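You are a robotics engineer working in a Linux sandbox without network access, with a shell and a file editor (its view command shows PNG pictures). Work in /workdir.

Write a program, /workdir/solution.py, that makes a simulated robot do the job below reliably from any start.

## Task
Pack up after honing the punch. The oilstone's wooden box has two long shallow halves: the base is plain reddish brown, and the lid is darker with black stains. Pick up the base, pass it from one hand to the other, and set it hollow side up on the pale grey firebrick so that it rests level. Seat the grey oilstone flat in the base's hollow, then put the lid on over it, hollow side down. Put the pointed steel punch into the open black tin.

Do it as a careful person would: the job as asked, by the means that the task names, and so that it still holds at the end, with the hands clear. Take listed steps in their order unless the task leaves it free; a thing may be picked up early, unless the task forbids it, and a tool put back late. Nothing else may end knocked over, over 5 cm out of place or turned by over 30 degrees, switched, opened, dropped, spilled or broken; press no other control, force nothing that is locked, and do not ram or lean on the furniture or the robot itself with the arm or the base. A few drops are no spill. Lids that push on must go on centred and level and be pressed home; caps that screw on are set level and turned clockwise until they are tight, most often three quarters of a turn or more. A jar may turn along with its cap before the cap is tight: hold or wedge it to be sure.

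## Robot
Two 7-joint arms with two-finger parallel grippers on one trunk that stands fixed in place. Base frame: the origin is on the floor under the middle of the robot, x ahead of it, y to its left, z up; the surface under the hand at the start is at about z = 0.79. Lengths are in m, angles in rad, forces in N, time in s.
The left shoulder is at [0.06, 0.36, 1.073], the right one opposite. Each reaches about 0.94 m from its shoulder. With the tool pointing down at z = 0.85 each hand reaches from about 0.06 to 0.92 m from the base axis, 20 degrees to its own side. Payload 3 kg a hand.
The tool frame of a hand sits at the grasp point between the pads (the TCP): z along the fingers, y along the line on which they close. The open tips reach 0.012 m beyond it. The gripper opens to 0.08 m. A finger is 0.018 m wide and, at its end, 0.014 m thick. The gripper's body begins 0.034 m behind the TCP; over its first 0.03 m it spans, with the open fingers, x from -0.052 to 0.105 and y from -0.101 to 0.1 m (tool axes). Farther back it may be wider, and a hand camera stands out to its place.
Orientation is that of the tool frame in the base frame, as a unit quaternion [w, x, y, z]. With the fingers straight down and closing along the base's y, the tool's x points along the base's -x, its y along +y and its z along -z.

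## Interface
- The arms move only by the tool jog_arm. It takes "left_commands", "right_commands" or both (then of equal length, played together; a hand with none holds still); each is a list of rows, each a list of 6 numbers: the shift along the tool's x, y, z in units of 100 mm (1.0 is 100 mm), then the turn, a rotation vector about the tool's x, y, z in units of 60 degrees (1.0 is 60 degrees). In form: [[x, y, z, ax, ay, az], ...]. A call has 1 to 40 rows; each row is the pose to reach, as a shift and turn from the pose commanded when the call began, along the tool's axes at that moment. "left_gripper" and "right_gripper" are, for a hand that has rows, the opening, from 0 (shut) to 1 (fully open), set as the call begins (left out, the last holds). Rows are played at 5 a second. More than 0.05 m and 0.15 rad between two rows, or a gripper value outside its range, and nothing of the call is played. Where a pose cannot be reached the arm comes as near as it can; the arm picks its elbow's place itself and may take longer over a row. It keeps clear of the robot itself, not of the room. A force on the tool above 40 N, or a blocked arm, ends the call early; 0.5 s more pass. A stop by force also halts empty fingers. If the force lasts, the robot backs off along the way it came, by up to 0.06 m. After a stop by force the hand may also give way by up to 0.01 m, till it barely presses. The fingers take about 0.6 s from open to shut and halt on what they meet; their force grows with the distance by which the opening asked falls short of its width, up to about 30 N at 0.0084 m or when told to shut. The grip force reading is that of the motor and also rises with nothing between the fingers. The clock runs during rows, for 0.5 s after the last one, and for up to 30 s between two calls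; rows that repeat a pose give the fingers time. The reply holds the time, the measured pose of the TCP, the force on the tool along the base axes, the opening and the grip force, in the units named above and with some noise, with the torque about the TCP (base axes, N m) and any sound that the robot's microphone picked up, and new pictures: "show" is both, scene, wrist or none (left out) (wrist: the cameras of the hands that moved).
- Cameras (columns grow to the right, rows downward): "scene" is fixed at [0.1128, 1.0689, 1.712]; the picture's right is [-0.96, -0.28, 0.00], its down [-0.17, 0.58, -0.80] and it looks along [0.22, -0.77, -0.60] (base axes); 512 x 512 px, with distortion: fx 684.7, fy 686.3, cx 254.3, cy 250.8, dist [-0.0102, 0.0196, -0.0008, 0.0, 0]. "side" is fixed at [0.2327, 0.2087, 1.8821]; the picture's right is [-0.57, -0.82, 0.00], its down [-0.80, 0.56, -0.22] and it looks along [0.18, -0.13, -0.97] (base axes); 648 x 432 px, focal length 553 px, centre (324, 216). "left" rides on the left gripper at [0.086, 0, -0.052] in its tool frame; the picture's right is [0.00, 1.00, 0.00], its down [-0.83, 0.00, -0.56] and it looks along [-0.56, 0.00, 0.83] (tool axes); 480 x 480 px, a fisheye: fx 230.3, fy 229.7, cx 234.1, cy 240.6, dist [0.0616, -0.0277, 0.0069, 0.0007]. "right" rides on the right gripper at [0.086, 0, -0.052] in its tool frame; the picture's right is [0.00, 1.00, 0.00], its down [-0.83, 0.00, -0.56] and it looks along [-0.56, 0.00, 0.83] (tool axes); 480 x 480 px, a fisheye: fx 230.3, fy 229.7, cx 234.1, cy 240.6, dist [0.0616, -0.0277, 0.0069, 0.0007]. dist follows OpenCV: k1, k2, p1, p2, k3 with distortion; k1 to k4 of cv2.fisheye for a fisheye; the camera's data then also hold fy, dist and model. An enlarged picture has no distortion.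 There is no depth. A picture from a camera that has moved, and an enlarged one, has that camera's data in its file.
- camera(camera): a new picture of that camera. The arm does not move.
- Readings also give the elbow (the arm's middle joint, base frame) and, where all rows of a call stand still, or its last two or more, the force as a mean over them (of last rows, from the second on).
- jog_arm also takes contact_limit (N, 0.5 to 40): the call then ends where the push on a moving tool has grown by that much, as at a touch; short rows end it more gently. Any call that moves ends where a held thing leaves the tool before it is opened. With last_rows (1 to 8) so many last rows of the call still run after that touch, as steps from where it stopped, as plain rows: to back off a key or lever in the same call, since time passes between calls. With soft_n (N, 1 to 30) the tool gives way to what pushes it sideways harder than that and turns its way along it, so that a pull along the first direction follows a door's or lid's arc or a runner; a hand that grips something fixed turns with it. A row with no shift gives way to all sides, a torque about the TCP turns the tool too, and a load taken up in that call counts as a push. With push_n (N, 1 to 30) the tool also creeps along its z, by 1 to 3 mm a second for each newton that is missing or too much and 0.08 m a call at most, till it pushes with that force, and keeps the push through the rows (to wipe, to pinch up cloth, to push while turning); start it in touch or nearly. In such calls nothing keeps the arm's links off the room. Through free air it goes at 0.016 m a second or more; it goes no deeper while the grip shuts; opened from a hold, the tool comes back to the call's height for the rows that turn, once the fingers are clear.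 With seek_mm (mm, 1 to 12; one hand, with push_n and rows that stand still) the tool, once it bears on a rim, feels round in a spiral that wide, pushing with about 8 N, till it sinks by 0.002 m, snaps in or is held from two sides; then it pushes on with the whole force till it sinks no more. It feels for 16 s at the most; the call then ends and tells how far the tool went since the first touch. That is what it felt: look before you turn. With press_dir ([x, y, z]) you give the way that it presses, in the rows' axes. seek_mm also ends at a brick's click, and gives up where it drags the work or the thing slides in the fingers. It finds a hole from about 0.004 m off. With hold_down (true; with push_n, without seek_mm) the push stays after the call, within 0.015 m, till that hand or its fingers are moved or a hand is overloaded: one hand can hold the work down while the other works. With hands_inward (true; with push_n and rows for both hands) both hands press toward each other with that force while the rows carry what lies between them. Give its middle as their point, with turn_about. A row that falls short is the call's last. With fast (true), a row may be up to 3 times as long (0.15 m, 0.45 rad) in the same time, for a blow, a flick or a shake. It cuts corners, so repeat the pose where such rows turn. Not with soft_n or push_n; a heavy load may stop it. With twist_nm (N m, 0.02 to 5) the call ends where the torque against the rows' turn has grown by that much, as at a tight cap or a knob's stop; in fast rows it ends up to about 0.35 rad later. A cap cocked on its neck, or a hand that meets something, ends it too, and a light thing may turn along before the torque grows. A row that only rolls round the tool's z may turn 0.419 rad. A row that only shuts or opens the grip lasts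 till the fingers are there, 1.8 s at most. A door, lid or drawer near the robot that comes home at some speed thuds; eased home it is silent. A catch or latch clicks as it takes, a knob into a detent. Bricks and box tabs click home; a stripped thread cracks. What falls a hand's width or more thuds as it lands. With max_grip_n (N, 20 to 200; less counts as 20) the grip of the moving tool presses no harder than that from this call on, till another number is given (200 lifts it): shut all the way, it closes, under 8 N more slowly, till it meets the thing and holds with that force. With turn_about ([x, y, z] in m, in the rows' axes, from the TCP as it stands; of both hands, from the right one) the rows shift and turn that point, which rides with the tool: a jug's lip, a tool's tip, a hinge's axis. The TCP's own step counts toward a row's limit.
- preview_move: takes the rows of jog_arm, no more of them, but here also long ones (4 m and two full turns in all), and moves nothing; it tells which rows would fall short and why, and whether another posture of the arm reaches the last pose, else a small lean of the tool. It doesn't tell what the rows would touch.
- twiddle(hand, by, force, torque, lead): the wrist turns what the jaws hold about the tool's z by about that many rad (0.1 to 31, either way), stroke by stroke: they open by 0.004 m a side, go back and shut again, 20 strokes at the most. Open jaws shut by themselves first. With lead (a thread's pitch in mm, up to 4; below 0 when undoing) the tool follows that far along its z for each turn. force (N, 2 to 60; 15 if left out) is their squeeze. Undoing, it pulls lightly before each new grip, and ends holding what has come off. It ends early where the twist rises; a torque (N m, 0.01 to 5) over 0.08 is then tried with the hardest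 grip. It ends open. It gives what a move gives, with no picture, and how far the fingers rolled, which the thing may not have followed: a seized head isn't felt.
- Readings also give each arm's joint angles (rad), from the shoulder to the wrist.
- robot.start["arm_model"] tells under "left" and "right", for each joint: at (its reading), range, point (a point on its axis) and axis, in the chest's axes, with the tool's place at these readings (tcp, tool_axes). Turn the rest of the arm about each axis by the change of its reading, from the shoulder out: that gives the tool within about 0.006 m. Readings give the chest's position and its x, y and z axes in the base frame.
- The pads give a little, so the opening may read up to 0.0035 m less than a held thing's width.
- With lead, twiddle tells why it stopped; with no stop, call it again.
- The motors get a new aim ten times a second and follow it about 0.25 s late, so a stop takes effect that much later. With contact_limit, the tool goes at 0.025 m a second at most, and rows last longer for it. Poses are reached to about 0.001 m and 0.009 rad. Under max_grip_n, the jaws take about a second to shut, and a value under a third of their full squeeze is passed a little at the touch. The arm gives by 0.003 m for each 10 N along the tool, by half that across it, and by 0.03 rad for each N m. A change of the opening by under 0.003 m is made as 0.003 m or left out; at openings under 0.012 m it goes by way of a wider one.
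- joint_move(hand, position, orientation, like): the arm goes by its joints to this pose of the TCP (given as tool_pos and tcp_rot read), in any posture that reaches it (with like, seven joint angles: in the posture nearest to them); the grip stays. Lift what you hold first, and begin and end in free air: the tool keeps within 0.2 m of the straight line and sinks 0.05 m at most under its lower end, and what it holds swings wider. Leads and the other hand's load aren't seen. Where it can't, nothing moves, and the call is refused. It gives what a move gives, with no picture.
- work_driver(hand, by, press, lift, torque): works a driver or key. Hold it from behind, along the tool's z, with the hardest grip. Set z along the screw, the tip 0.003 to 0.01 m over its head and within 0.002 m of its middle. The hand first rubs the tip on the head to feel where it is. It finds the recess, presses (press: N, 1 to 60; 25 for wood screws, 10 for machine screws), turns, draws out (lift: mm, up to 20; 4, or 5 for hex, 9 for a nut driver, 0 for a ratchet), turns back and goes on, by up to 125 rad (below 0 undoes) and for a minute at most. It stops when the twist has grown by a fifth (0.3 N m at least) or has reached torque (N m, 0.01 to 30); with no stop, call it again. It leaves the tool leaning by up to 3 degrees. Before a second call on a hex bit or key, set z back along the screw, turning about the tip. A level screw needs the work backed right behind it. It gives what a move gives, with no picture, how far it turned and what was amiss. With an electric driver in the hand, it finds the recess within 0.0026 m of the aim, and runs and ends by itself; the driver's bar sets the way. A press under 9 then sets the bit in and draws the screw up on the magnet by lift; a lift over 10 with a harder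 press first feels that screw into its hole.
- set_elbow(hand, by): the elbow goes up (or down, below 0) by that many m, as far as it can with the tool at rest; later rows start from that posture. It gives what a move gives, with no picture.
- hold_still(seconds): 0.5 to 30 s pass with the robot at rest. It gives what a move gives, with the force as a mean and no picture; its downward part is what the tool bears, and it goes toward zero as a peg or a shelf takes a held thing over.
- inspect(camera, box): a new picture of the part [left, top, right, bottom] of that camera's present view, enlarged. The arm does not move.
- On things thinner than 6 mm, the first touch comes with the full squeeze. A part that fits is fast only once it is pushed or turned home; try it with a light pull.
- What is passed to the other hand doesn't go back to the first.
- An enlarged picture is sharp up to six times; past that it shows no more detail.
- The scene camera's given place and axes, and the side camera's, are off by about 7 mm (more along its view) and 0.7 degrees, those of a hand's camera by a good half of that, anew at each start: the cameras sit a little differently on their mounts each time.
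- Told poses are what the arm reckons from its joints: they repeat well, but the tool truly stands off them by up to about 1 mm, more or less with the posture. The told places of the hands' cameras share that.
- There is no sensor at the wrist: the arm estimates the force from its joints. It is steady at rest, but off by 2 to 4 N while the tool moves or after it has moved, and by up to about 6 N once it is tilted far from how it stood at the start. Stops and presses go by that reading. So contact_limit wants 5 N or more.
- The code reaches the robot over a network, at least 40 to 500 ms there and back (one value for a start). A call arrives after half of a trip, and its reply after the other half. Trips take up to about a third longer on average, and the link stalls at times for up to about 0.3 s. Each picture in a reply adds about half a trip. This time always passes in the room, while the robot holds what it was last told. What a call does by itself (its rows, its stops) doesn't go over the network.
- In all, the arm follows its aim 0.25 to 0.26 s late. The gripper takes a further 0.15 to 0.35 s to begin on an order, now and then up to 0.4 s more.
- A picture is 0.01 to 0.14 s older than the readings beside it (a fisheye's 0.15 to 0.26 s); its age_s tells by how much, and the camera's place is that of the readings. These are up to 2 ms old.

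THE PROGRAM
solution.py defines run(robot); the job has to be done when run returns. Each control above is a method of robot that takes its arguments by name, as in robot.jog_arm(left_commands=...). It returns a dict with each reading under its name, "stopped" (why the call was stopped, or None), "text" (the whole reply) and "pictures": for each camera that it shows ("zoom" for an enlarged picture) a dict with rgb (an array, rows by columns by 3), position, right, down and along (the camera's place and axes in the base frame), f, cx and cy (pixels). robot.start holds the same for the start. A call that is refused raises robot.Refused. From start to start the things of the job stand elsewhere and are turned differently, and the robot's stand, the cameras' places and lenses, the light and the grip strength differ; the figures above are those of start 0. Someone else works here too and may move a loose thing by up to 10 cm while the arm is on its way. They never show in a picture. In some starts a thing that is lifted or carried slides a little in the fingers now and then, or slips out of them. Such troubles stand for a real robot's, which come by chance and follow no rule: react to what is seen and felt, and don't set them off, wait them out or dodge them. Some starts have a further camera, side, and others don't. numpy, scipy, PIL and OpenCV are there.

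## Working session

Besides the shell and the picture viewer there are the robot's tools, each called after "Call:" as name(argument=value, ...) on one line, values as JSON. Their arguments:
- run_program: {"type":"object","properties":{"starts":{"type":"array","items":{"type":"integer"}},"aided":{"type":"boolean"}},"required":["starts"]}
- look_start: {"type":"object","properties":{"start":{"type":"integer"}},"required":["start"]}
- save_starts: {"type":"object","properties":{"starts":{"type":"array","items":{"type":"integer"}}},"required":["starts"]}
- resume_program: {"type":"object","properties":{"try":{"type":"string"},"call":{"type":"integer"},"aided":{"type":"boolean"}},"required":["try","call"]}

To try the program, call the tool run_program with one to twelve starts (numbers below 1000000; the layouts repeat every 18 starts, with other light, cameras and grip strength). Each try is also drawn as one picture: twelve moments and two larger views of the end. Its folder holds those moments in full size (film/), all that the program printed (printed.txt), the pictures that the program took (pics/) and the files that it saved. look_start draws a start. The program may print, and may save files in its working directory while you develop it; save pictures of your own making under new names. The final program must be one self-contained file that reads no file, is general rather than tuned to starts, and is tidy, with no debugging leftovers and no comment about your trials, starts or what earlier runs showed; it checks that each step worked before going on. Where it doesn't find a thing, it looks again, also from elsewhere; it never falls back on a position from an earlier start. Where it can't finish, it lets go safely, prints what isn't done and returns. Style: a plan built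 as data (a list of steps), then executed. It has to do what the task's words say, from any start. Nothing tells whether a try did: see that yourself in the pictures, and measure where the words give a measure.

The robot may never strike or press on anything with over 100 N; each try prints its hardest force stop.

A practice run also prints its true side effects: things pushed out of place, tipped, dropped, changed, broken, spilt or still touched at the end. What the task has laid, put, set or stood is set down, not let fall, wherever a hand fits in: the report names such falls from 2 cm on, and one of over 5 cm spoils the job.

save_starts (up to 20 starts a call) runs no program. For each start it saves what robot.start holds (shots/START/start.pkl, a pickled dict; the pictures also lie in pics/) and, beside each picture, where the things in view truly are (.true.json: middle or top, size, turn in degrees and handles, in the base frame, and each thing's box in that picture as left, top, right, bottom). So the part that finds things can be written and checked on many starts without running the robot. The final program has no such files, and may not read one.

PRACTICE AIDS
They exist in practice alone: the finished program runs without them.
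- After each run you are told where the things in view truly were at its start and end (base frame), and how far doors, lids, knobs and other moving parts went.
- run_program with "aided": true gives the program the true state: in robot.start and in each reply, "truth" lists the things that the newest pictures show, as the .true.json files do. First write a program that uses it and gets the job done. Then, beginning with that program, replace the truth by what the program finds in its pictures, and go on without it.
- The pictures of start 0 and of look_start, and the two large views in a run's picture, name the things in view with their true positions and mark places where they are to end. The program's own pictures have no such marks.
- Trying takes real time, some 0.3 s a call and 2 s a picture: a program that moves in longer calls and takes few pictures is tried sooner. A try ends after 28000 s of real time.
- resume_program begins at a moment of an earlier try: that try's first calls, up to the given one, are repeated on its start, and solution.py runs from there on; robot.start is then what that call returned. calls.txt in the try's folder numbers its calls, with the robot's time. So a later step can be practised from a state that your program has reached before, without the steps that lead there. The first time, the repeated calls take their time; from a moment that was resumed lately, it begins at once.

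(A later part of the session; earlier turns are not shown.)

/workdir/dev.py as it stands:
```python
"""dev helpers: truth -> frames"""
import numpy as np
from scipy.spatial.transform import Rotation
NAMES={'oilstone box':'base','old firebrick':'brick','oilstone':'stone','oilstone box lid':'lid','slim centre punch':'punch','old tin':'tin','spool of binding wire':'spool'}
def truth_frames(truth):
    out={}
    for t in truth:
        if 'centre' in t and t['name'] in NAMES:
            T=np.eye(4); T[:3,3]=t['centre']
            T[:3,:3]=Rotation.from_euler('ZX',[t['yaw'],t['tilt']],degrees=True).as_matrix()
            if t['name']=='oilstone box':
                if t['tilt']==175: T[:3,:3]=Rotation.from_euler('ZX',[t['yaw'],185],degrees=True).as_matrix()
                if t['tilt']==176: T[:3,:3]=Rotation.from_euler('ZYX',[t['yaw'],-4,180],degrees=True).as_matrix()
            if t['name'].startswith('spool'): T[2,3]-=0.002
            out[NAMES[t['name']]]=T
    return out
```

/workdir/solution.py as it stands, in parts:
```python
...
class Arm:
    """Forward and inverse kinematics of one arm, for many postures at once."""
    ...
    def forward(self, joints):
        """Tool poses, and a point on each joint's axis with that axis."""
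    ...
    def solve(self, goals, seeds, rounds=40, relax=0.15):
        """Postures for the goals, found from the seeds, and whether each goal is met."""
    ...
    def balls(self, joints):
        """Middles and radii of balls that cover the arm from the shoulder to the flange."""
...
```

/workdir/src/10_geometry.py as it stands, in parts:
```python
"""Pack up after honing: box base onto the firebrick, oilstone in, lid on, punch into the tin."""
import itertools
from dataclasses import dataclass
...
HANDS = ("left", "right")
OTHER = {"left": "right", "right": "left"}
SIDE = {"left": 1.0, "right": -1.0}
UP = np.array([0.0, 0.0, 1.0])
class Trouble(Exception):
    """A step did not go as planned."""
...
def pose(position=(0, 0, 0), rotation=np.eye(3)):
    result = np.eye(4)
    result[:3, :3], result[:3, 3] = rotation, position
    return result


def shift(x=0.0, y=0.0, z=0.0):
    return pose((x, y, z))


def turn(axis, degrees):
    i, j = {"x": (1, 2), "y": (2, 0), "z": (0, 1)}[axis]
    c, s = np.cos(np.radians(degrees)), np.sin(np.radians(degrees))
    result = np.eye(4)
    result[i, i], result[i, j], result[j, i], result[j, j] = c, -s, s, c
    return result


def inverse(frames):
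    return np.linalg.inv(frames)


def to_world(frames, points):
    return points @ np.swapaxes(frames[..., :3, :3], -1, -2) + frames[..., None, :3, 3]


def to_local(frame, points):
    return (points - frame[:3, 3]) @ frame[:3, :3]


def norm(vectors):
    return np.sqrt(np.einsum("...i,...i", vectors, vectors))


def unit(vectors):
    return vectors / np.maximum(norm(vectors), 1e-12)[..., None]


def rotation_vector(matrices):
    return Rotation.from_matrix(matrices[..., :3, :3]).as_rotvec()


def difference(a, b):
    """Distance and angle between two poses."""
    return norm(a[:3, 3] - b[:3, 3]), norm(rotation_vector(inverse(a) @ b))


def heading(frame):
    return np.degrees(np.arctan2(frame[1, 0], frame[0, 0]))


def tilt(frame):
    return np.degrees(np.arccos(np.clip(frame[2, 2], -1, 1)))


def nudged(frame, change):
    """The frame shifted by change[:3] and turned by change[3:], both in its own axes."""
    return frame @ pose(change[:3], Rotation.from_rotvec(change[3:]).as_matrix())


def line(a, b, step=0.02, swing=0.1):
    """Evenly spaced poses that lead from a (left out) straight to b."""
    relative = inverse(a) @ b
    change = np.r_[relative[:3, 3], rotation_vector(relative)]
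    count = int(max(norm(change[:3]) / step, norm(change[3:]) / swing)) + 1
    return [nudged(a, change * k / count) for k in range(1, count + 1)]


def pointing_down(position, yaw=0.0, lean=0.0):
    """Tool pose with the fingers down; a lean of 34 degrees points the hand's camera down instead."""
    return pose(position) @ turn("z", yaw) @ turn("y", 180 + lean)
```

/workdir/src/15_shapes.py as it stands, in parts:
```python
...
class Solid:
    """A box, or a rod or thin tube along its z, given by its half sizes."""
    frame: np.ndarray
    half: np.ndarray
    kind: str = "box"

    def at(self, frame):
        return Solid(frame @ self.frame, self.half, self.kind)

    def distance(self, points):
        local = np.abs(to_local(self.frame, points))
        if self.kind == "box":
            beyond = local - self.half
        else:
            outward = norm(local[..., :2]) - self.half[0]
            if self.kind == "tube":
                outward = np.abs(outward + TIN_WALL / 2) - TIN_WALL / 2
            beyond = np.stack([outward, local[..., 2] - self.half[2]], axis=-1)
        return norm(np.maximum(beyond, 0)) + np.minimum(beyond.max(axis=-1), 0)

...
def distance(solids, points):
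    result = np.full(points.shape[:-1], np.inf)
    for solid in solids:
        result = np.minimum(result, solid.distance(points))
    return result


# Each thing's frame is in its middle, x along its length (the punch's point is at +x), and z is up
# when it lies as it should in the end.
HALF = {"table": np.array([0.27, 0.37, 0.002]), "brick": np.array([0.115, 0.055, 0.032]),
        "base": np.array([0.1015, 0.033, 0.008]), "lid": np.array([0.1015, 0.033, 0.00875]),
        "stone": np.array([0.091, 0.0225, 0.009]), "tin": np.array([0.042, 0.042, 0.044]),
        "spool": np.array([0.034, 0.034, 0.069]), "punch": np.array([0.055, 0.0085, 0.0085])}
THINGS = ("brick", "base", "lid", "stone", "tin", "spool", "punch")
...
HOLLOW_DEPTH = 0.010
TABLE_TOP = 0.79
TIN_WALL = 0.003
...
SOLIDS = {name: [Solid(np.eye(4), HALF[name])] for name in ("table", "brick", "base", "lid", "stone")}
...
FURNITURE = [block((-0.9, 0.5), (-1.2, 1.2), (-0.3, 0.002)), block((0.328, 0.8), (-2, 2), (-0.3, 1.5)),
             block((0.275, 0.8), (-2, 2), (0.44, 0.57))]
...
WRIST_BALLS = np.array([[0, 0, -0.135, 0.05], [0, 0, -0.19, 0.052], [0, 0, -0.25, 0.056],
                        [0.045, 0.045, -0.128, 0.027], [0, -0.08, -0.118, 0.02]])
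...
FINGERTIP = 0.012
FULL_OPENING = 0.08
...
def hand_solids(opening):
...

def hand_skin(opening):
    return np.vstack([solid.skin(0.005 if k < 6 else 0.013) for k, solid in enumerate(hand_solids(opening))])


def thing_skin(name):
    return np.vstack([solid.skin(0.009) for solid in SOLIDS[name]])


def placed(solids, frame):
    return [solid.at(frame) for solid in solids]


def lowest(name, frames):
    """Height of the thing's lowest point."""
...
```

View /workdir/v/m.png

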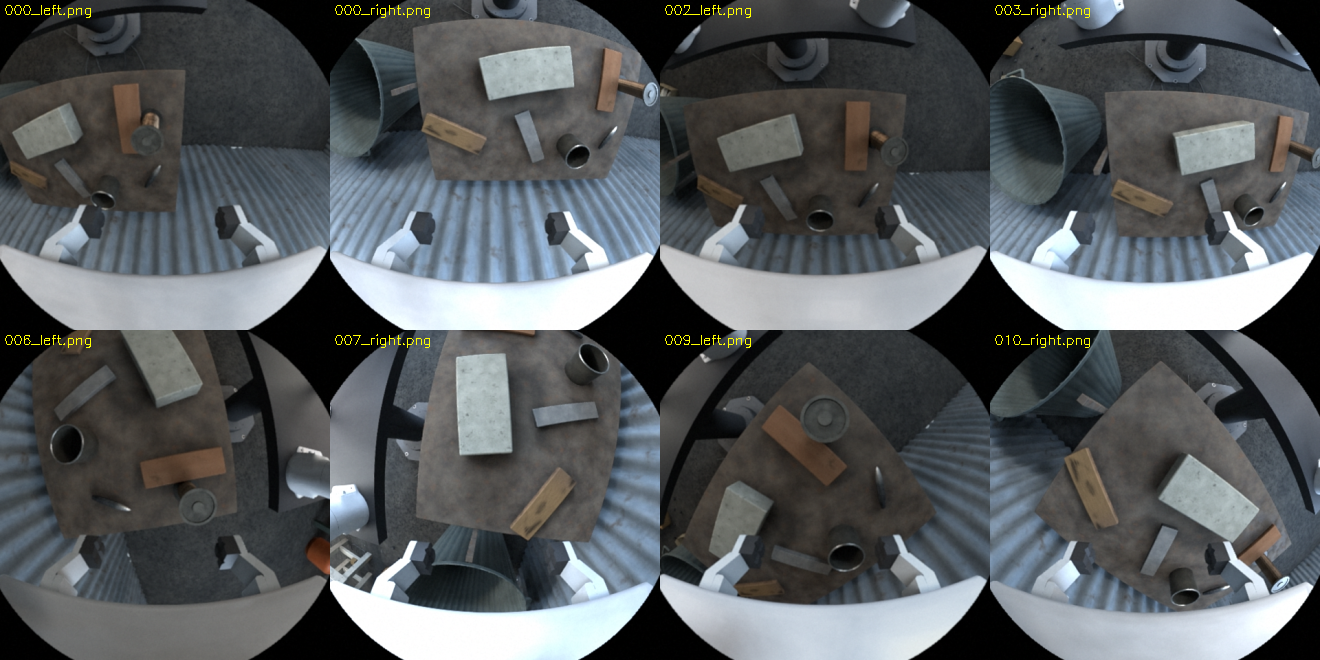

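```bash
cd /workdir
python3 - <<'E'
p='/workdir/src/15_shapes.py'
s=open(p).read()
s=s.replace('''"""A box, or a rod or thin tube along its z, given by its half sizes."""''','''"""A box, a ball, or a rod or thin tube along its z, given by its half sizes."""''')
s=s.replace('''        local = np.abs(to_local(self.frame, points))
        if self.kind == "box":''','''        local = np.abs(to_local(self.frame, points))
        if self.kind == "ball":
            return norm(local) - self.half[0]
        if self.kind == "box":''')
s=s.replace('''def hand_skin(opening):''','''@functools.cache
def hand_skin(opening):''').replace('''def thing_skin(name):''','''@functools.cache
def thing_skin(name):''')
s=s.replace('''# Each thing's frame''','''def gaps(solids, frames, skin, ample=0.04):
    """The room, up to ample, between the solids and a body's skin in each of the frames."""
    result = np.full(len(frames), ample)
    middle = (skin.min(axis=0) + skin.max(axis=0)) / 2
    middles, extent = to_world(frames, middle[None])[:, 0], norm(skin - middle).max()
    for solid in solids:
        near = np.flatnonzero(solid.distance(middles) < extent + ample)
        for part in np.array_split(near, len(near) // 200 + 1):
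            part = part[result[part] > -0.01]
            if len(part):
                result[part] = np.minimum(result[part], solid.distance(to_world(frames[part], skin)).min(axis=1))
    return result


# Each thing's frame''')
open(p,'w').write(s)
p='/workdir/src/10_geometry.py'
s=open(p).read()
s=s.replace('import itertools','import functools\nimport itertools')
s=s.replace('''def line(a, b, step=0.02, swing=0.1):
    """Evenly spaced poses that lead from a (left out) straight to b."""
    relative = inverse(a) @ b
    change = np.r_[relative[:3, 3], rotation_vector(relative)]
    count = int(max(norm(change[:3]) / step, norm(change[3:]) / swing)) + 1
    return [nudged(a, change * k / count) for k in range(1, count + 1)]
''','''def change_between(a, b):
    relative = inverse(a) @ b
    return np.r_[relative[:3, 3], rotation_vector(relative)]


def line(a, b, step=0.015):
    """Evenly spaced poses that lead from a straight to b."""
    change = change_between(a, b)
    count = int(max(norm(change[:3]) / step, norm(change[3:]) / 0.1)) + 2
    return np.array([nudged(a, change * part) for part in np.linspace(0, 1, count)])
''')
open(p,'w').write(s)
E
cat > src/30_rig.py <<'E'
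# ---------------------------------------------------------------- the robot and what is known of the room

@dataclass
class Hold:
    """A thing in a hand: its frame in the tool's, and the width that the fingers grip."""
    name: str
    frame: np.ndarray
    width: float


def paced(path, step, swing):
    """One pose a row along the path, with a gentle start and end."""
    changes = np.array([change_between(a, b) for a, b in zip(path, path[1:])])
    efforts = np.maximum(norm(changes[:, :3]) / step, norm(changes[:, 3:]) / swing) + 1e-6
    count = int(efforts.sum()) + 3
    middles = np.arange(count) + 0.5
    speeds = np.minimum(1, np.minimum(middles, count - middles) / 2)
    places = np.interp(np.cumsum(speeds) / speeds.sum() * efforts.sum(),
                       np.r_[0, np.cumsum(efforts)], np.arange(len(path)))
    legs = np.minimum(places.astype(int), len(changes) - 1)
    return [nudged(path[k], changes[k] * (place - k)) for k, place in zip(legs, places)]


class Rig:
    """The robot's readings and basic moves, with the places of the things and what the hands hold."""

    def __init__(self, robot):
        self.robot = robot
        self.reading = robot.start
        self.arms = {hand: Arm(robot.start, hand) for hand in HANDS}
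        self.places = {}
        self.holds = {}

    def tool(self, hand):
        w, x, y, z = self.reading[f"{hand}_tcp_rot"]
        return pose(self.reading[f"{hand}_tool_pos"], Rotation.from_quat([x, y, z, w]).as_matrix())

    def joints(self, hand):
        return np.array(self.reading[f"{hand}_joint angles"], float)

    def opening(self, hand):
        return round(float(self.reading[f"{hand}_opening"]), 4)

    def holder(self, name):
        return next((hand for hand, hold in self.holds.items() if hold.name == name), None)

    def things(self, without=()):
        return [solid for name in THINGS if name in self.places and name not in without
                for solid in placed(SOLIDS[name], self.places[name])]

    def furniture(self):
        return placed(FURNITURE, self.places["table"])

    def limb(self, hand, tool=None, joints=None):
        """The solids of a hand and its arm, as they stand or in the given pose and posture."""
        tool, joints = (self.tool(hand), self.joints(hand)) if tool is None else (tool, joints)
        middles, radii = self.arms[hand].balls(joints[None])
        return placed(hand_solids(self.opening(hand)), tool) + [
            Solid(pose(middle), np.full(3, radius), "ball") for middle, radius in zip(middles[0], radii)]

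    def take_in(self, reply):
        """Adopt a reply's readings, and notice when a held thing has gone."""
        self.reading = reply
        for hand, hold in list(self.holds.items()):
            self.places[hold.name] = self.tool(hand) @ hold.frame
            if self.opening(hand) < hold.width - 0.007:
                del self.holds[hand], self.places[hold.name]
                raise Trouble(f"the {hold.name} slipped out of the {hand} hand")
        return reply["stopped"]

    def play(self, rows, **options):
        """Send each hand through its poses, one a row; returns why that was stopped, if it was."""
        count = max(map(len, rows.values()))
        for part in np.array_split(np.arange(count), (count + 39) // 40):
            for hand, poses in rows.items():
                tool = self.tool(hand)
                changes = np.array([change_between(tool, poses[min(k, len(poses) - 1)]) for k in part])
                options[f"{hand}_commands"] = (changes * np.repeat([10, 3 / np.pi], 3)).tolist()
            stopped = self.take_in(self.robot.jog_arm(**options))
            if stopped:
                return stopped
        return None

    def follow(self, hand, legs, **options):
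        step, swing = (0.028, 0.10) if hand in self.holds else (0.042, 0.135)
        stopped = self.play({hand: [row for leg in legs for row in paced(leg, step, swing)]}, **options)
        if stopped:
            raise Trouble(f"the {hand} arm was stopped: {stopped}")

    def move(self, hand, goal, **options):
        self.follow(hand, [[self.tool(hand), goal]], **options)

    def settle(self, hand, goal):
        """Go straight to the goal and work off what the arm stays short of it."""
        for _ in range(3):
            self.move(hand, goal)
            off, angle = difference(self.tool(hand), goal)
            if off < 0.0007 and angle < 0.006:
                return
        if off > 0.004 or angle > 0.03:
            raise Trouble(f"the {hand} arm does not reach its pose")

    def feel(self, hand, goal, limit):
        """Creep to the goal; returns whether a touch ended the way."""
        return bool(self.play({hand: paced([self.tool(hand), goal], 0.003, 0.03)}, contact_limit=limit))

    def grip(self, hand, opening, rows=5):
        self.play({hand: [self.tool(hand)] * rows}, **{f"{hand}_gripper": min(1.0, opening / FULL_OPENING)})


E
cat > src/50_planner.py <<'E'
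# ---------------------------------------------------------------- choosing grasps, poses and ways

@dataclass
class Grasp:
    """The tool's frame in the thing's, the width gripped and the opening to come with."""
    frame: np.ndarray
    width: float
    opening: float
    cost: float


def crowding(room):
    """The cost of having so little room."""
    return np.where(room > 0.0005, 0.02 / (np.clip(room, 0, 0.04) + 0.001) - 0.02 / 0.041, np.inf)


def tip_drop(lean):
    return FINGERTIP * np.cos(np.radians(lean)) + 0.008 * abs(np.sin(np.radians(lean)))


def upper_side(frame):
    """The quarter turns about a thing's length that bring its z nearest to up."""
    return max((turn("x", 90 * k) for k in range(4)), key=lambda side: (frame @ side)[2, 2])


def box_grasps(name, side, offsets, leans, rolls=(0,)):
    """Grasps across a long box from the given side."""
    _, half_width, half_height = np.abs(side[:3, :3].T @ HALF[name])
    depth = min(GRIP_DEPTH[name] if half_height < 0.01 else 0.017, 2 * half_height - 0.003)
    for end, offset, lean, roll in itertools.product((0, 180), offsets, leans, rolls):
        frame = (side @ turn("z", end) @ shift(offset, 0, half_height + tip_drop(lean) - depth)
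                 @ turn("x", roll) @ turn("y", 180 + lean))
        cost = (offset / EASY_OFFSET[name]) ** 2 + (lean / 40) ** 2 + abs(roll) / 10
        yield Grasp(frame, 2 * half_width, min(FULL_OPENING, round(2 * half_width + 0.022, 3)), cost)


def punch_grasps(frame):
    """Slanted grasps behind the punch's middle, so that its other end can be lowered into the tin."""
    along = frame[:3, 0]
    across = unit(np.cross(UP, along))
    side = inverse(frame) @ pose(frame[:3, 3], np.column_stack([along, across, np.cross(along, across)]))
    for end, offset, lean, roll, opening in itertools.product((180, 0), (0.022,), (25, 35, 44), (0, -15, 15),
                                                              (0.036, 0.028)):
        height = tip_drop(lean) - 0.0072 + 0.028 * abs(np.sin(np.radians(roll)))
        grasp = side @ turn("z", end) @ turn("x", roll) @ shift(offset, 0, height) @ turn("y", 180 + lean)
        cost = 0.8 * (end == 0) + abs(lean - 38) / 30 + abs(roll) / 4 + 0.5 * (opening < 0.03)
        yield Grasp(grasp, 0.0165, opening, cost)


GRIP_DEPTH = {"base": 0.013, "lid": 0.0135, "stone": 0.0085}
EASY_OFFSET = {"base": 0.07, "lid": 0.04, "stone": 0.012}


def grasps_of(name, frame):
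    if name == "punch":
        return list(punch_grasps(frame))
    side = upper_side(frame)
    if name == "stone":
        return list(box_grasps(name, side, (0, -0.01, 0.01, -0.02, 0.02), (-12, 0, 12, 24, 34), (0, -5, 5, -10, 10)))
    offsets = np.r_[np.arange(-0.09, 0.091, 0.015), 0.096, 0.1, 0.103]
    return (list(box_grasps(name, side, offsets, (-12, 0, 12, 24, 34, 42)))
            + list(box_grasps(name, side, (0, -0.03, 0.03), (0, 15), (-6, 6))))


class Planner:
    """Weighs candidate poses and ways by reach and by the room that they leave."""

    def __init__(self, rig):
        self.rig = rig

    def rate(self, hand, tools, skin, things):
        """Cost of and posture for each tool pose."""
        tools, arm = np.asarray(tools), self.rig.arms[hand]
        top, *walls = self.rig.furniture()
        cost = np.where(gaps([top], tools, skin) > 0.0005, 0.0, np.inf)
        joints = np.zeros((len(tools), 7))
        live = np.flatnonzero(np.isfinite(cost))
        cost[live] += crowding(gaps(things + walls, tools[live], skin))
        live = np.flatnonzero(np.isfinite(cost))
        if len(live):
            joints[live], strain = arm.postures(tools[live])
            cost[live] += 2 * strain + crowding(self.arm_room(hand, joints[live], things + walls + [top]))
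        return cost, joints

    def arm_room(self, hand, joints, solids):
        middles, radii = self.rig.arms[hand].balls(joints)
        return (distance(solids, middles[:, 1:]) - radii[1:]).min(axis=1)

    def rate_grasps(self, hand, name, grasps, frames, without=()):
        """Cost of and posture for each grasp on a thing in the best of the frames."""
        cost, joints = np.full((len(frames), len(grasps)), np.inf), np.zeros((len(frames), len(grasps), 7))
        things = self.rig.things((name, *without))
        for (k, frame), opening in itertools.product(enumerate(frames), {grasp.opening for grasp in grasps}):
            some = [i for i, grasp in enumerate(grasps) if grasp.opening == opening]
            cost[k, some], joints[k, some] = self.rate(hand, [frame @ grasps[i].frame for i in some],
                                                       hand_skin(opening), things)
        best, each = cost.argmin(axis=0), np.arange(len(grasps))
        return cost[best, each], joints[best, each]

    def seats(self, name):
        """The two frames, end for end, in which a thing sits on the one meant to bear it."""
        bearer, height = SEATS[name]
        frame = self.rig.places[bearer]
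        return [pose(frame[:3, 3] + height * UP) @ turn("z", heading(frame) + end) for end in (0, 180)]

    def pick(self, name, hands, sequel):
        """The best hand, grasp and posture to pick a thing up; sequel prices what the grasp must allow next."""
        frame = self.rig.places[name]
        grasps, options = grasps_of(name, frame), []
        for hand, surcharge in hands.items():
            cost, joints = self.rate_grasps(hand, name, grasps, [frame])
            options += [(cost[i] + grasp.cost + surcharge, hand, grasp, joints[i])
                        for i, grasp in enumerate(grasps) if np.isfinite(cost[i])]
        best, lowest_cost = None, np.inf
        for count, (cost, *option) in enumerate(sorted(options, key=lambda option: option[0])):
            if cost > lowest_cost - 0.3 or count >= (16 if best else 80):
                break
            cost += sequel(*option[:2])
            if cost < lowest_cost:
                best, lowest_cost = option, cost
        if best is None:
            raise Trouble(f"no hand can take the {name} as it lies")
        return best

    def seating(self, hand, name, held, opening):
        """Cost, tool pose and posture for putting a held thing on its seat."""
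        tools = [seat @ inverse(held) for seat in self.seats(name)]
        cost, joints = self.rate(hand, tools, hand_skin(opening), self.rig.things((name, *bearers(name))))
        best = cost.argmin()
        return cost[best], tools[best], joints[best]

    def stowing(self, hand, held):
        """Cost, tool pose and posture in which the held punch stands on the tin's floor."""
        tin, tools, prices = self.rig.places["tin"], [], []
        for yaw, lean, roll in itertools.product(range(0, 360, 20), (-60, -50, -40, -30, -20, 0, 20), (0, -18, 18)):
            tool = turn("z", yaw) @ turn("x", roll) @ turn("y", 180 + lean)
            punch = tool @ held
            down = -punch[:3, 0] * np.sign(punch[2, 0])
            for back, spare in itertools.product((0.0, 0.015), (0.0, 0.006, 0.012)):
                if down[2] < -0.82:
                    rise = TABLE_TOP + TIN_WALL + spare - lowest("punch", punch)
                    tools.append(shift(*(tin[:2, 3] - back * down[:2]), rise) @ tool)
                    prices.append(200 * spare + abs(roll) / 40 + abs(np.degrees(np.arccos(-down[2])) - 20) / 25)
        if not tools:
            return np.inf, None, None
        tools, skin = np.array(tools), np.vstack([hand_skin(PUNCH_RELEASE), to_world(held, thing_skin("punch"))])
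        prices = prices + crowding(gaps(placed(SOLIDS["tin"], tin), tools, skin))
        few = np.argsort(prices)[:400]
        cost, joints = self.rate(hand, tools[few], hand_skin(PUNCH_RELEASE), self.rig.things(("punch", "tin")))
        best = (cost + prices[few]).argmin()
        return cost[best] + prices[few][best], tools[few][best], joints[best]

    def takings(self, taker, name):
        """The grasps with which a hand could set a thing on its seat, the best first."""
        grasps = list(box_grasps(name, np.eye(4), np.arange(-0.075, 0.076, 0.015), (0, 15, 30)))
        cost, _ = self.rate_grasps(taker, name, grasps, self.seats(name), bearers(name))
        return sorted((Grasp(grasp.frame, grasp.width, grasp.opening, 2 * grasp.cost + extra)
                       for grasp, extra in zip(grasps, cost) if np.isfinite(extra)), key=lambda grasp: grasp.cost)

    @staticmethod
    def matches(takings, given, opening):
        """Cost of each taking grasp while the giving tool has the frame given on the same thing."""
        frames = np.array([grasp.frame for grasp in takings]).reshape(-1, 4, 4)
        giver = hand_solids(opening) + [Solid(pose(ball[:3]), np.full(3, ball[3]), "ball") for ball in WRIST_BALLS]
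        giver = placed(giver, given)
        wrists = (distance(giver, to_world(frames, WRIST_BALLS[:, :3])) - WRIST_BALLS[:, 3]).min(axis=1)
        room = np.minimum(gaps(giver, frames, hand_skin(FULL_OPENING)), wrists)
        return np.array([grasp.cost for grasp in takings]) + crowding(room - 0.012)

    def meeting_frames(self, name, giver, given):
        """Frames, low over the middle of the table, in which a hand might offer a thing, and their prices."""
        table, frames, prices = self.rig.places["table"], [], []
        turns = [turn("z", yaw) @ turn("y", pitch) @ turn("x", roll) for yaw, pitch, roll in
                 itertools.product(range(0, 360, 20), (0, -30, 30), range(-120, 121, 15))]
        turns = [frame for frame in turns if (frame @ given)[2, 2] < 0.55 and (frame @ given)[0, 2] > -0.6
                 and (frame @ given)[1, 2] * SIDE[giver] < 0.1 and frame[1, 2] * SIDE[giver] < 0.1]
        tall = self.rig.things((name, "lid", "stone", "punch", "brick"))
        for x, y, z in itertools.product((0.42, 0.5, 0.58, 0.66), (-0.16, -0.08, 0.0, 0.08), (0.95, 1.0, 1.05, 1.12)):
            inside = (HALF["table"][:2] - np.abs(to_local(table, np.array([x, y, z]))[:2])).min()
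            free = distance(tall, np.array([[x, y, TABLE_TOP + 0.05]]))[0]
            price = 8 * (z - 0.95) + 25 * max(0, 0.2 - inside) + 15 * max(0, 0.15 - free)
            frames += [shift(x, y, z) @ frame for frame in turns]
            prices += [price + abs(frame[2, 0]) - 0.8 * frame[2, 2] for frame in turns]
        return np.array(frames), np.array(prices)

    def meeting(self, giver):
        """The thing's frame, the taker's grasp and both postures for passing what a hand holds."""
        hold, taker = self.rig.holds[giver], OTHER[giver]
        given, things = inverse(hold.frame), self.rig.things((hold.name,))
        opening = release_opening(hold)
        takings = self.takings(taker, hold.name)
        fits = self.matches(takings, given, opening)
        frames, prices = self.meeting_frames(hold.name, giver, given)
        few = np.argsort(prices + np.random.default_rng(0).uniform(0, 4, len(prices)))[:1500]
        frames, prices = frames[few], prices[few]
        skin = np.vstack([hand_skin(opening), to_world(hold.frame, thing_skin(hold.name))])[::4]
        cost, giving = self.rate(giver, frames @ given, skin, things)
        few = np.argsort(cost + prices)[:600]
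        frames, prices, giving = frames[few], (cost + prices)[few], giving[few]
        options = []
        for end in (-1, 1):
            for k in [k for k in np.argsort(fits) if np.isfinite(fits[k]) and takings[k].frame[0, 0] * end > 0][:1]:
                cost, taking = self.rate(taker, frames @ takings[k].frame, hand_skin(FULL_OPENING)[::3], things)
                options += [(total, frames[i], takings[k], giving[i], taking[i])
                            for i, total in enumerate(cost + prices + fits[k]) if np.isfinite(total)]
        for _, frame, grasp, giving, taking in sorted(options, key=lambda option: option[0])[:60]:
            ends = {giver: (frame @ given, giving), taker: (frame @ grasp.frame, taking)}
            if all(self.can_back_off(hand, *ends[hand], things, self.rig.limb(OTHER[hand], *ends[OTHER[hand]]))
                   for hand in HANDS):
                return frame, grasp, giving, taking
        raise Trouble(f"the hands find no place to pass the {hold.name}")

    def can_back_off(self, hand, tool, joints, things, other_limb):
        way = line(tool, tool @ shift(z=-STAND_OFF))
        postures, met = self.rig.arms[hand].solve(way, joints, 14)
        solids = things + self.rig.furniture()
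        return (met.all() and self.arm_room(hand, postures, solids + other_limb).min() > 0.012
                and gaps(solids, way, hand_skin(FULL_OPENING)).min() > 0.02)

    def surroundings(self, hand):
        """The skin of a hand with its load, and all that it has to keep clear of."""
        rig, hold = self.rig, self.rig.holds.get(hand)
        skin = hand_skin(round(rig.opening(hand), 3))
        if hold:
            skin = np.vstack([skin, to_world(hold.frame, thing_skin(hold.name))])
        return skin, rig.things((hold.name,) if hold else ()) + rig.furniture() + rig.limb(OTHER[hand])

    def lift(self, hand):
        """Legs that take a thing just gripped up and out from between its neighbours."""
        tool, (skin, solids) = self.rig.tool(hand), self.surroundings(hand)
        best, lowest_cost = None, np.inf
        sidesteps = [np.zeros(3)] + [turn("z", yaw)[:3, 0] * far for yaw in range(0, 360, 45) for far in (0.012, 0.03)]
        for rise, sidestep in itertools.product((0.025, 0.05, 0.08, 0.105), sidesteps):
            corners = [tool, shift(z=rise) @ tool, pose(sidestep + (rise + 0.012) * UP) @ tool]
            ahead = np.concatenate([line(corners[1], corners[2], 0.01), line(corners[2], shift(z=0.17 - rise) @ corners[2])])
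            room = gaps(solids, ahead, skin[::2])
            cost = 0.02 / (max(room.min(), -0.0045) + 0.005) + 8 * rise + 10 * norm(sidestep)
            if cost < lowest_cost and self.rig.arms[hand].solve(np.array(corners[1:]), self.rig.joints(hand), 14)[1].all():
                best, lowest_cost = [corners[:2], corners[1:]], cost
        return best or [[tool, shift(z=0.03) @ tool]]

    def way(self, hand, goal, posture):
        """Legs that lead up, across and down to the goal, no higher than the room calls for."""
        rig, arm = self.rig, self.rig.arms[hand]
        start, (skin, solids) = rig.tool(hand), self.surroundings(hand)
        carried = rig.holds[hand].frame[:3, 3] if hand in rig.holds else np.zeros(3)
        ends, postures = np.array([start, goal]), np.array([rig.joints(hand), posture])
        postures[1] = arm.solve(ends[1:], posture, 20)[0][0]
        least = min(0.004, gaps(solids, ends, skin).min() - 0.0015, self.arm_room(hand, postures, solids).min() - 0.004)
        inward = unit((arm.points[0] - ends[:, :3, 3]) * [1, 1, 0])
        best, lowest_cost = None, np.inf
        for rise, draw, straight in itertools.product((0, 0.03, 0.06, 0.09, 0.12, 0.16, 0.22, 0.3), (0, 0.04, 0.12), (1, 0)):
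            cost = 6 * rise + 8 * draw + (0.0 if straight else 1.0)
            if cost >= lowest_cost:
                continue
            rises = np.maximum(0, ends[:, 2, 3].min() + rise - ends[:, 2, 3])
            far = norm(ends[:, :2, 3] - arm.points[0, :2]) > 0.6
            tops = ends.copy()
            tops[:, :3, 3] += rises[:, None] * UP + draw * far[:, None] * inward
            turning, met = arm.solve(tops, postures, 14, 0.0)
            if not met.all():
                continue
            parts = np.linspace(0, 1, int(np.abs(turning[1] - turning[0]).sum() / 0.16) + 3)[:, None]
            seeds = turning[0] + parts * (turning[1] - turning[0])
            across = arm.forward(seeds)[0]
            track = to_world(across, carried[None])[:, 0]
            across[:, :3, 3] += straight * (track[0] + parts * (track[-1] - track[0]) - track)
            across[[0, -1]] = tops
            joints, met = arm.solve(across, seeds, 12, 0.0)
            if not met.all() or np.abs(np.diff(joints, axis=0)).max() > 0.35:
                continue
            legs = [line(start, tops[0]), across, line(tops[1], goal)]
            room = np.minimum(gaps(solids, across, skin), self.arm_room(hand, joints, solids))
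            upright_room = gaps(solids, np.concatenate(legs[::2]), skin)
            if min(room.min(), upright_room.min()) < least:
                continue
            cost += 0.06 / (np.clip(room.min(), 0, 0.035) + 0.001) - 0.06 / 0.036
            cost += 0.06 * np.mean(1 / (np.clip(room, 0, 0.035) + 0.001) - 1 / 0.036)
            cost += 0.01 / (max(upright_room.min(), 0) + 0.001) - 0.01 / 0.041
            if cost < lowest_cost:
                best, lowest_cost = [leg for leg in legs if max(difference(leg[0], leg[-1])) > 0.001 or leg is across], cost
        if best is None:
            raise Trouble(f"the {hand} arm finds no free way")
        return best


SEATS = {"base": ("brick", HALF["brick"][2] + HALF["base"][2]),
         "stone": ("base", HALF["base"][2] - HOLLOW_DEPTH + HALF["stone"][2]),
         "lid": ("stone", HOLLOW_DEPTH - HALF["stone"][2] + HALF["lid"][2])}
PUNCH_RELEASE = 0.027
STAND_OFF = 0.06


def bearers(name):
    """The things under one that sits on its seat."""
    return (SEATS[name][0], *bearers(SEATS[name][0])) if name in SEATS else ()


def release_opening(hold):
    return min(FULL_OPENING, round(hold.width + 0.018, 3))


E
cat > src/60_job.py <<'E'
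# ---------------------------------------------------------------- the skills

class Packer:
    """The skills that the plan calls on, and the checks that tell which of its steps are done."""

    def __init__(self, robot):
        self.rig = Rig(robot)
        self.planner = Planner(self.rig)
        self.eyes = Eyes(self.rig)
        self.takers = {}
        self.stowed = False

    def travel(self, hand, goal, posture=None, **options):
        rig = self.rig
        if posture is None:
            posture = rig.arms[hand].postures([goal])[0][0]
        for _ in range(2):
            rig.follow(hand, self.planner.way(hand, goal, posture), **options)
            off, angle = difference(rig.tool(hand), goal)
            if off < 0.01 and angle < 0.05:
                return
        raise Trouble(f"the {hand} arm does not get to its pose")

    def park(self, hand):
        goal = pointing_down((0.34, 0.42 * SIDE[hand], 1.12), -40 * SIDE[hand])
        if hand not in self.rig.holds and difference(self.rig.tool(hand), goal)[0] > 0.03:
            self.travel(hand, goal)

    def survey(self):
        rig = self.rig
        for stage in range(3):
            goals = {}
            for hand in HANDS:
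                side = SIDE[hand]
                if stage == 0:
                    goals[hand] = pointing_down((0.46, 0.19 * side, 1.17), 0, 12)
                else:
                    table = rig.places["table"]
                    x, y, z, yaw, lean = [(-0.04, 0.23, 0.31, 80, 20), (-0.05, 0.2, 0.29, -45, 15)][stage - 1]
                    goals[hand] = pointing_down(to_world(table, np.array([[x, y * side, z]]))[0], yaw * side, lean)
            rig.play({hand: paced([rig.tool(hand), goals[hand]], 0.042, 0.135) for hand in HANDS})
            self.eyes.look(HANDS, ("table",) + THINGS)

    def sequel(self, name):
        """What a grasp on the thing costs in the step that follows."""
        planner = self.planner
        if name == "punch":
            return lambda hand, grasp: planner.stowing(hand, inverse(grasp.frame))[0]
        if not self.ready_to_set(name):
            takings = functools.cache(lambda hand: planner.takings(hand, name))
            return lambda hand, grasp: planner.matches(takings(OTHER[hand]), grasp.frame, grasp.opening).min(initial=np.inf)
        return lambda hand, grasp: planner.seating(hand, name, inverse(grasp.frame), grasp.opening)[0]

    def ready_to_set(self, name):
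        return name != "base" or name in self.takers

    def pick_up(self, name):
        rig = self.rig
        hands = {self.takers[name]: 0.0} if name in self.takers else {
            hand: 3 * max(0, -SIDE[hand] * rig.places[name][1, 3]) for hand in HANDS}
        for _ in range(4):
            hand, grasp, posture = self.planner.pick(name, hands, self.sequel(name))
            print("pick", name, hand, grasp.frame[:3, 2:].T.round(3), posture.round(2))
            planned = rig.places[name] @ grasp.frame
            self.park(OTHER[hand])
            self.travel(hand, shift(z=0.05) @ planned, posture, **{f"{hand}_gripper": grasp.opening / FULL_OPENING})
            self.eyes.look([hand], [name])
            goal = rig.places[name] @ grasp.frame
            off, angle = difference(planned, goal)
            if off < 0.01 and angle < 0.15:
                break
        else:
            raise Trouble(f"the {name} does not stay where it was seen")
        rig.settle(hand, shift(z=0.022) @ goal)
        self.eyes.look([hand], [name])
        if rig.feel(hand, goal, 10) and difference(rig.tool(hand), goal)[0] > 0.003:
            raise Trouble(f"the fingers met something on their way round the {name}")
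        self.close_on(hand, name, grasp)
        rig.follow(hand, self.planner.lift(hand))
        self.eyes.look([hand], [name])

    def close_on(self, hand, name, grasp):
        rig = self.rig
        rig.grip(hand, 0.0)
        if abs(rig.opening(hand) - grasp.width + 0.001) > 0.005:
            rig.grip(hand, grasp.opening)
            raise Trouble(f"the {hand} hand missed the {name}")
        rig.holds[hand] = Hold(name, squared(inverse(rig.tool(hand)) @ rig.places[name]), rig.opening(hand))

    def pass_over(self, name):
        rig = self.rig
        giver = rig.holder(name)
        taker = OTHER[giver]
        frame, grasp, giving, taking = self.planner.meeting(giver)
        print("meet", frame.round(2), grasp.frame[:3, 2:].T.round(3), giving.round(2), taking.round(2))
        self.travel(giver, frame @ inverse(rig.holds[giver].frame), giving)
        self.eyes.look([giver], [name])
        self.travel(taker, rig.places[name] @ grasp.frame @ shift(z=-STAND_OFF), taking, **{f"{taker}_gripper": 1.0})
        self.eyes.look(HANDS, [name])
        goal = rig.places[name] @ grasp.frame
        rig.settle(taker, goal @ shift(z=-0.022))
        if rig.feel(taker, goal, 10):
            raise Trouble(f"the {taker} hand met something on its way to the {name}")
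        self.close_on(taker, name, grasp)
        self.takers[name] = taker
        rig.grip(giver, release_opening(rig.holds.pop(giver)))
        rig.move(giver, rig.tool(giver) @ shift(z=-STAND_OFF))
        self.eyes.look(HANDS, [name])

    def set_down(self, name):
        rig = self.rig
        hand = rig.holder(name)
        hold = rig.holds[hand]
        self.park(OTHER[hand])
        cost, goal, posture = self.planner.seating(hand, name, hold.frame, release_opening(hold))
        if not np.isfinite(cost):
            raise Trouble(f"the {hand} hand cannot bring the {name} to its seat")
        self.travel(hand, shift(z=0.05) @ goal, posture)
        for height in (0.018, 0.014):
            self.eyes.look([hand], [name, *bearers(name)])
            goal = min((seat @ inverse(hold.frame) for seat in self.planner.seats(name)),
                       key=lambda tool: difference(tool, rig.tool(hand))[1])
            rig.settle(hand, shift(z=height) @ goal)
        touched = rig.feel(hand, shift(z=-0.005) @ goal, 7)
        print("set", name, touched, (rig.tool(hand) - goal)[:3, 3].round(4), rig.reading[f"{hand}_contact_force"])
        self.eyes.look([hand], [name, *bearers(name)])
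        rig.grip(hand, release_opening(rig.holds.pop(hand)))
        rig.move(hand, shift(z=0.07) @ rig.tool(hand))
        self.eyes.look([hand], [name, *bearers(name)])

    def stow(self, name):
        rig = self.rig
        hand = rig.holder(name)
        cost, goal, posture = self.planner.stowing(hand, rig.holds[hand].frame)
        print("stow", cost, goal.round(2), posture.round(2))
        self.travel(hand, shift(z=0.11) @ goal, posture)
        self.eyes.look([hand], [name, "tin"])
        rig.settle(hand, shift(z=0.09) @ goal)
        touched = rig.feel(hand, shift(z=-0.003) @ goal, 7)
        print("stow", touched, (rig.tool(hand) - goal)[:3, 3].round(4))
        self.eyes.look([hand], [name, "tin"])
        del rig.holds[hand]
        rig.grip(hand, PUNCH_RELEASE)
        rig.move(hand, shift(z=0.07) @ rig.tool(hand))
        self.eyes.look([hand], [name, "tin"])
        self.stowed = True


def squared(held):
    """A gripped thing's frame in the tool's, as the flat pads turn and centre it."""
    k = 1 + np.abs(held[1, 1:3]).argmax()
    twist, _ = Rotation.align_vectors([[0, np.sign(held[1, k]), 0]], [held[:3, k]])
    return pose(held[:3, 3] * [1, 0, 1], twist.as_matrix() @ held[:3, :3])


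def run(robot):
    packer = Packer(robot)
    packer.survey()
    packer.pick_up("base"); packer.pass_over("base"); packer.set_down("base")
    packer.pick_up("stone"); packer.set_down("stone")
    packer.pick_up("lid"); packer.set_down("lid")
    packer.pick_up("punch"); packer.stow("punch")
    for hand in HANDS: packer.park(hand)
E
cat > truth_eyes.py <<'E'
class Eyes:
    def __init__(self, rig):
        self.rig=rig; self.absorb(rig.robot.start['truth'],THINGS)
    def absorb(self,truth,names):
        rig=self.rig; T=truth_frames(truth)
        if 'spool' in T and 'table' not in rig.places:
            t=pose(T['spool'][:3,3])@turn('z',heading(T['spool'])+90)@shift(0.129,-0.275,0); t[2,3]=0.788; rig.places['table']=t
        for n,f in T.items():
            h=rig.holder(n)
            if h:
                hold=rig.holds[h]; new=to_local(rig.tool(h),f[:3,3])
                print('  inhand',n,(new-hold.frame[:3,3]).round(4),'tilt true',round(tilt(f)),'model',round(tilt(rig.places[n]),1),'open',rig.opening(h))
                if norm(new-hold.frame[:3,3])>0.002: hold.frame[:3,3]=new*[1,0,1]
                rig.places[n]=rig.tool(h)@hold.frame
            else:
                if n=='punch': f=pose(f[:3,3])@turn('z',heading(f))
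                rig.places[n]=f
    def look(self,hands,names):
        for h in hands: self.absorb(self.rig.robot.camera(camera=h)['truth'],names)


E
cat > recorder.py <<'E'


# ---- dev recorder
import pickle as _pickle, time as _time, traceback as _tb
_run = run
class _Rec:
    def __init__(s, robot):
        s._r = robot; s.start = robot.start; s.Refused = robot.Refused; s.log = [('start', {}, robot.start)]
    def __getattr__(s, name):
        f = getattr(s._r, name)
        def call(**kw):
            r = f(**kw); s.log.append((name, kw, r))
            if r.get('stopped'): print('   [call %d stopped: %s]' % (len(s.log) - 1, r['stopped']))
            for k in r:
                if 'sound' in k or 'heard' in k: print('   [call %d %s: %s]' % (len(s.log) - 1, k, r[k]))
            return r
        return call
def run(robot):
    global _REC
    _REC = rec = _Rec(robot); t = _time.time(); c = _time.process_time()
    np.set_printoptions(suppress=True, linewidth=200)
    try:
        _run(rec)
    except Exception:
        print(_tb.format_exc()[-1500:])
    finally:
        for n, kw, r in rec.log:
            for p in r.get('pictures', {}).values():
                if hasattr(p['rgb'], 'shape') and p['rgb'].ndim == 3: p['rgb'] = cv2.imencode('.png', p['rgb'])[1].tobytes()
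        _pickle.dump(rec.log, open('log.pkl', 'wb'))
        print('real %.0f cpu %.0f' % (_time.time() - t, _time.process_time() - c))
E
cat > build_truth.sh <<'E'
cd /workdir; cat src/10* src/15* src/20* src/30* dev.py truth_eyes.py src/50* src/60* recorder.py > solution.py
E
sh build_truth.sh; python3 -c "import solution"; df -h /workdir | tail -1
```

```text
/dev/vda        252G  1.6G   80G   2% /
```

Call:
run_program(starts=[0], aided=true)

```text
start 0: the program ran to its end; ended at 211 s after 109 calls; force stops 0; side effects: none; picture: runs/006_start0/film.png
truly, at the start (base frame, m): oilstone box middle [0.391, 0.23, 0.801], turned 1.0 degrees; old firebrick middle [0.371, 0.067, 0.822], turned -102.0 degrees; oilstone middle [0.543, 0.023, 0.799], turned -109.0 degrees; oilstone box top [0.391, 0.23, 0.802], turned 1.0 degrees; oilstone box lid middle [0.447, -0.198, 0.799], turned 5.0 degrees; slim centre punch middle [0.562, 0.357, 0.799], turned 11.0 degrees; old tin middle [0.667, 0.141, 0.834], turned 139.0 degrees; spool of binding wire middle [0.392, 0.29, 0.861], turned -90.0 degrees
truly, at the end (base frame, m): oilstone box middle [0.371, 0.067, 0.862], turned -102.0 degrees; old firebrick middle [0.371, 0.067, 0.822], turned -102.0 degrees; oilstone middle [0.371, 0.068, 0.87], turned -102.0 degrees; oilstone box top [0.371, 0.067, 0.86], turned -102.0 degrees; oilstone box lid middle [0.37, 0.067, 0.879], turned 78.0 degrees; slim centre punch middle [0.666, 0.137, 0.838], turned -108.0 degrees; old tin middle [0.666, 0.138, 0.834], turned 139.0 degrees; spool of binding wire middle [0.392, 0.29, 0.861], turned -90.0 degrees
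3] tilt true 64 model 64.5 open 0.0658
  inhand base [ 0.0005 -0.      0.0019] tilt true 64 model 64.3 open 0.0656
  inhand base [ 0.0005 -0.      0.0019] tilt true 64 model 64.3 open 0.0656
  inhand base [0.0011 0.0003 0.0024] tilt true 0 model 0.2 open 0.0656
  inhand base [ 0.0001  0.0003 -0.0002] tilt true 0 model 0.3 open 0.0656
   [call 38 stopped: stopped in row 9 (right hand): the force on the tool changed by as much as was asked; the commanded pose now lies on the row's line, as far along as the tool got]
set base True [-0.0002 -0.0005 -0.0006] [-0.2, -0.9, 0.5]
  inhand base [-0.0006 -0.0001 -0.0006] tilt true 0 model 0.2 open 0.0656
pick stone left [[ 0.     0.    -1.   ]
 [ 0.     0.     0.012]] [ 0.59  0.53  0.02  2.06 -0.02  0.55 -1.28]
  inhand stone [ 0.0003 -0.0001  0.0001] tilt true 0 model 0.3 open 0.0448
  inhand stone [ 0.0002 -0.0004  0.0004] tilt true 0 model 0.3 open 0.0448
  inhand stone [ 0.0003 -0.0003 -0.0002] tilt true 0 model 0.4 open 0.0448
   [call 61 stopped: stopped in row 8 (left hand): the force on the tool changed by as much as was asked; the commanded pose now lies on the row's line, as far along as the tool got]
set stone True [0.0006 0.0005 0.0014] [1.5, -2.7, -1.5]
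  inhand stone [ 0.0003 -0.0007 -0.0006] tilt true 0 model 0.1 open 0.0448
pick lid right [[-0.208  0.    -0.978]
 [ 0.     0.     0.009]] [0.38 0.26 0.01 2.52 0.11 0.57 0.2 ]
  inhand lid [-0.0005  0.0004  0.0004] tilt true 0 model 0.1 open 0.0658
  inhand lid [-0.0001  0.     -0.    ] tilt true 0 model 0.3 open 0.0658
  inhand lid [-0.0002  0.0006  0.0004] tilt true 0 model 0.2 open 0.0658
   [call 83 stopped: stopped in row 9 (right hand): the force on the tool changed by as much as was asked; the commanded pose now lies on the row's line, as far along as the tool got]
set lid True [-0.0004 -0.0004 -0.0008] [-1.2, 0.4, 0.1]
  inhand lid [-0.0002  0.0007 -0.    ] tilt true 0 model 0.1 open 0.0658
pick punch left [[-0.695 -0.    -0.719]
 [ 0.022 -0.     0.007]] [-0.03  0.78 -0.02  1.62  0.11  1.51  0.09]
  inhand punch [-0.0006  0.0001  0.0002] tilt true 0 model 0.2 open 0.0173
stow 4.743640543195875 [[ 0.43  0.87 -0.25  0.67]
 [ 0.75 -0.5  -0.43  0.14]
 [-0.5   0.   -0.87  0.88]
 [ 0.    0.    0.    1.  ]] [ 0.2   0.61  0.03  1.69  0.55  1.07 -2.19]
  inhand punch [-0.0004  0.0001 -0.0008] tilt true 74 model 73.9 open 0.0173
stow False [-0.0008 -0.0009 -0.0028]
  inhand punch [-0.0001 -0.0004  0.0006] tilt true 75 model 74.4 open 0.0173
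real 363 cpu 15
```

```bash
cd /workdir && head -14 runs/006_start0/printed.txt
```

```text
pick base left [[-0.208  0.     0.978]
 [ 0.09   0.    -0.008]] [ 0.3   0.3  -0.    2.43 -0.03  0.64 -2.79]
  inhand base [-0.0005 -0.     -0.0001] tilt true 175 model 174.9 open 0.0658
meet [[-0.43  0.22  0.87  0.5 ]
 [-0.75 -0.63 -0.22 -0.08]
 [ 0.5  -0.75  0.43  0.95]
 [ 0.    0.    0.    1.  ]] [[-0.     0.    -1.   ]
 [ 0.     0.     0.007]] [ 1.14  0.54  0.06  2.11 -2.12  1.69 -1.37] [ 0.33  0.66  0.01  1.54  0.55  1.93 -0.49]
  inhand base [-0.0004  0.0003 -0.0013] tilt true 64 model 64.5 open 0.0658
  inhand base [-0.0004  0.0003 -0.0013] tilt true 64 model 64.5 open 0.0658
  inhand base [-0.0004  0.0003 -0.0013] tilt true 64 model 64.5 open 0.0658
  inhand base [ 0.0005 -0.      0.0019] tilt true 64 model 64.3 open 0.0656
  inhand base [ 0.0005 -0.      0.0019] tilt true 64 model 64.3 open 0.0656
  inhand base [0.0011 0.0003 0.0024] tilt true 0 model 0.2 open 0.0656
```

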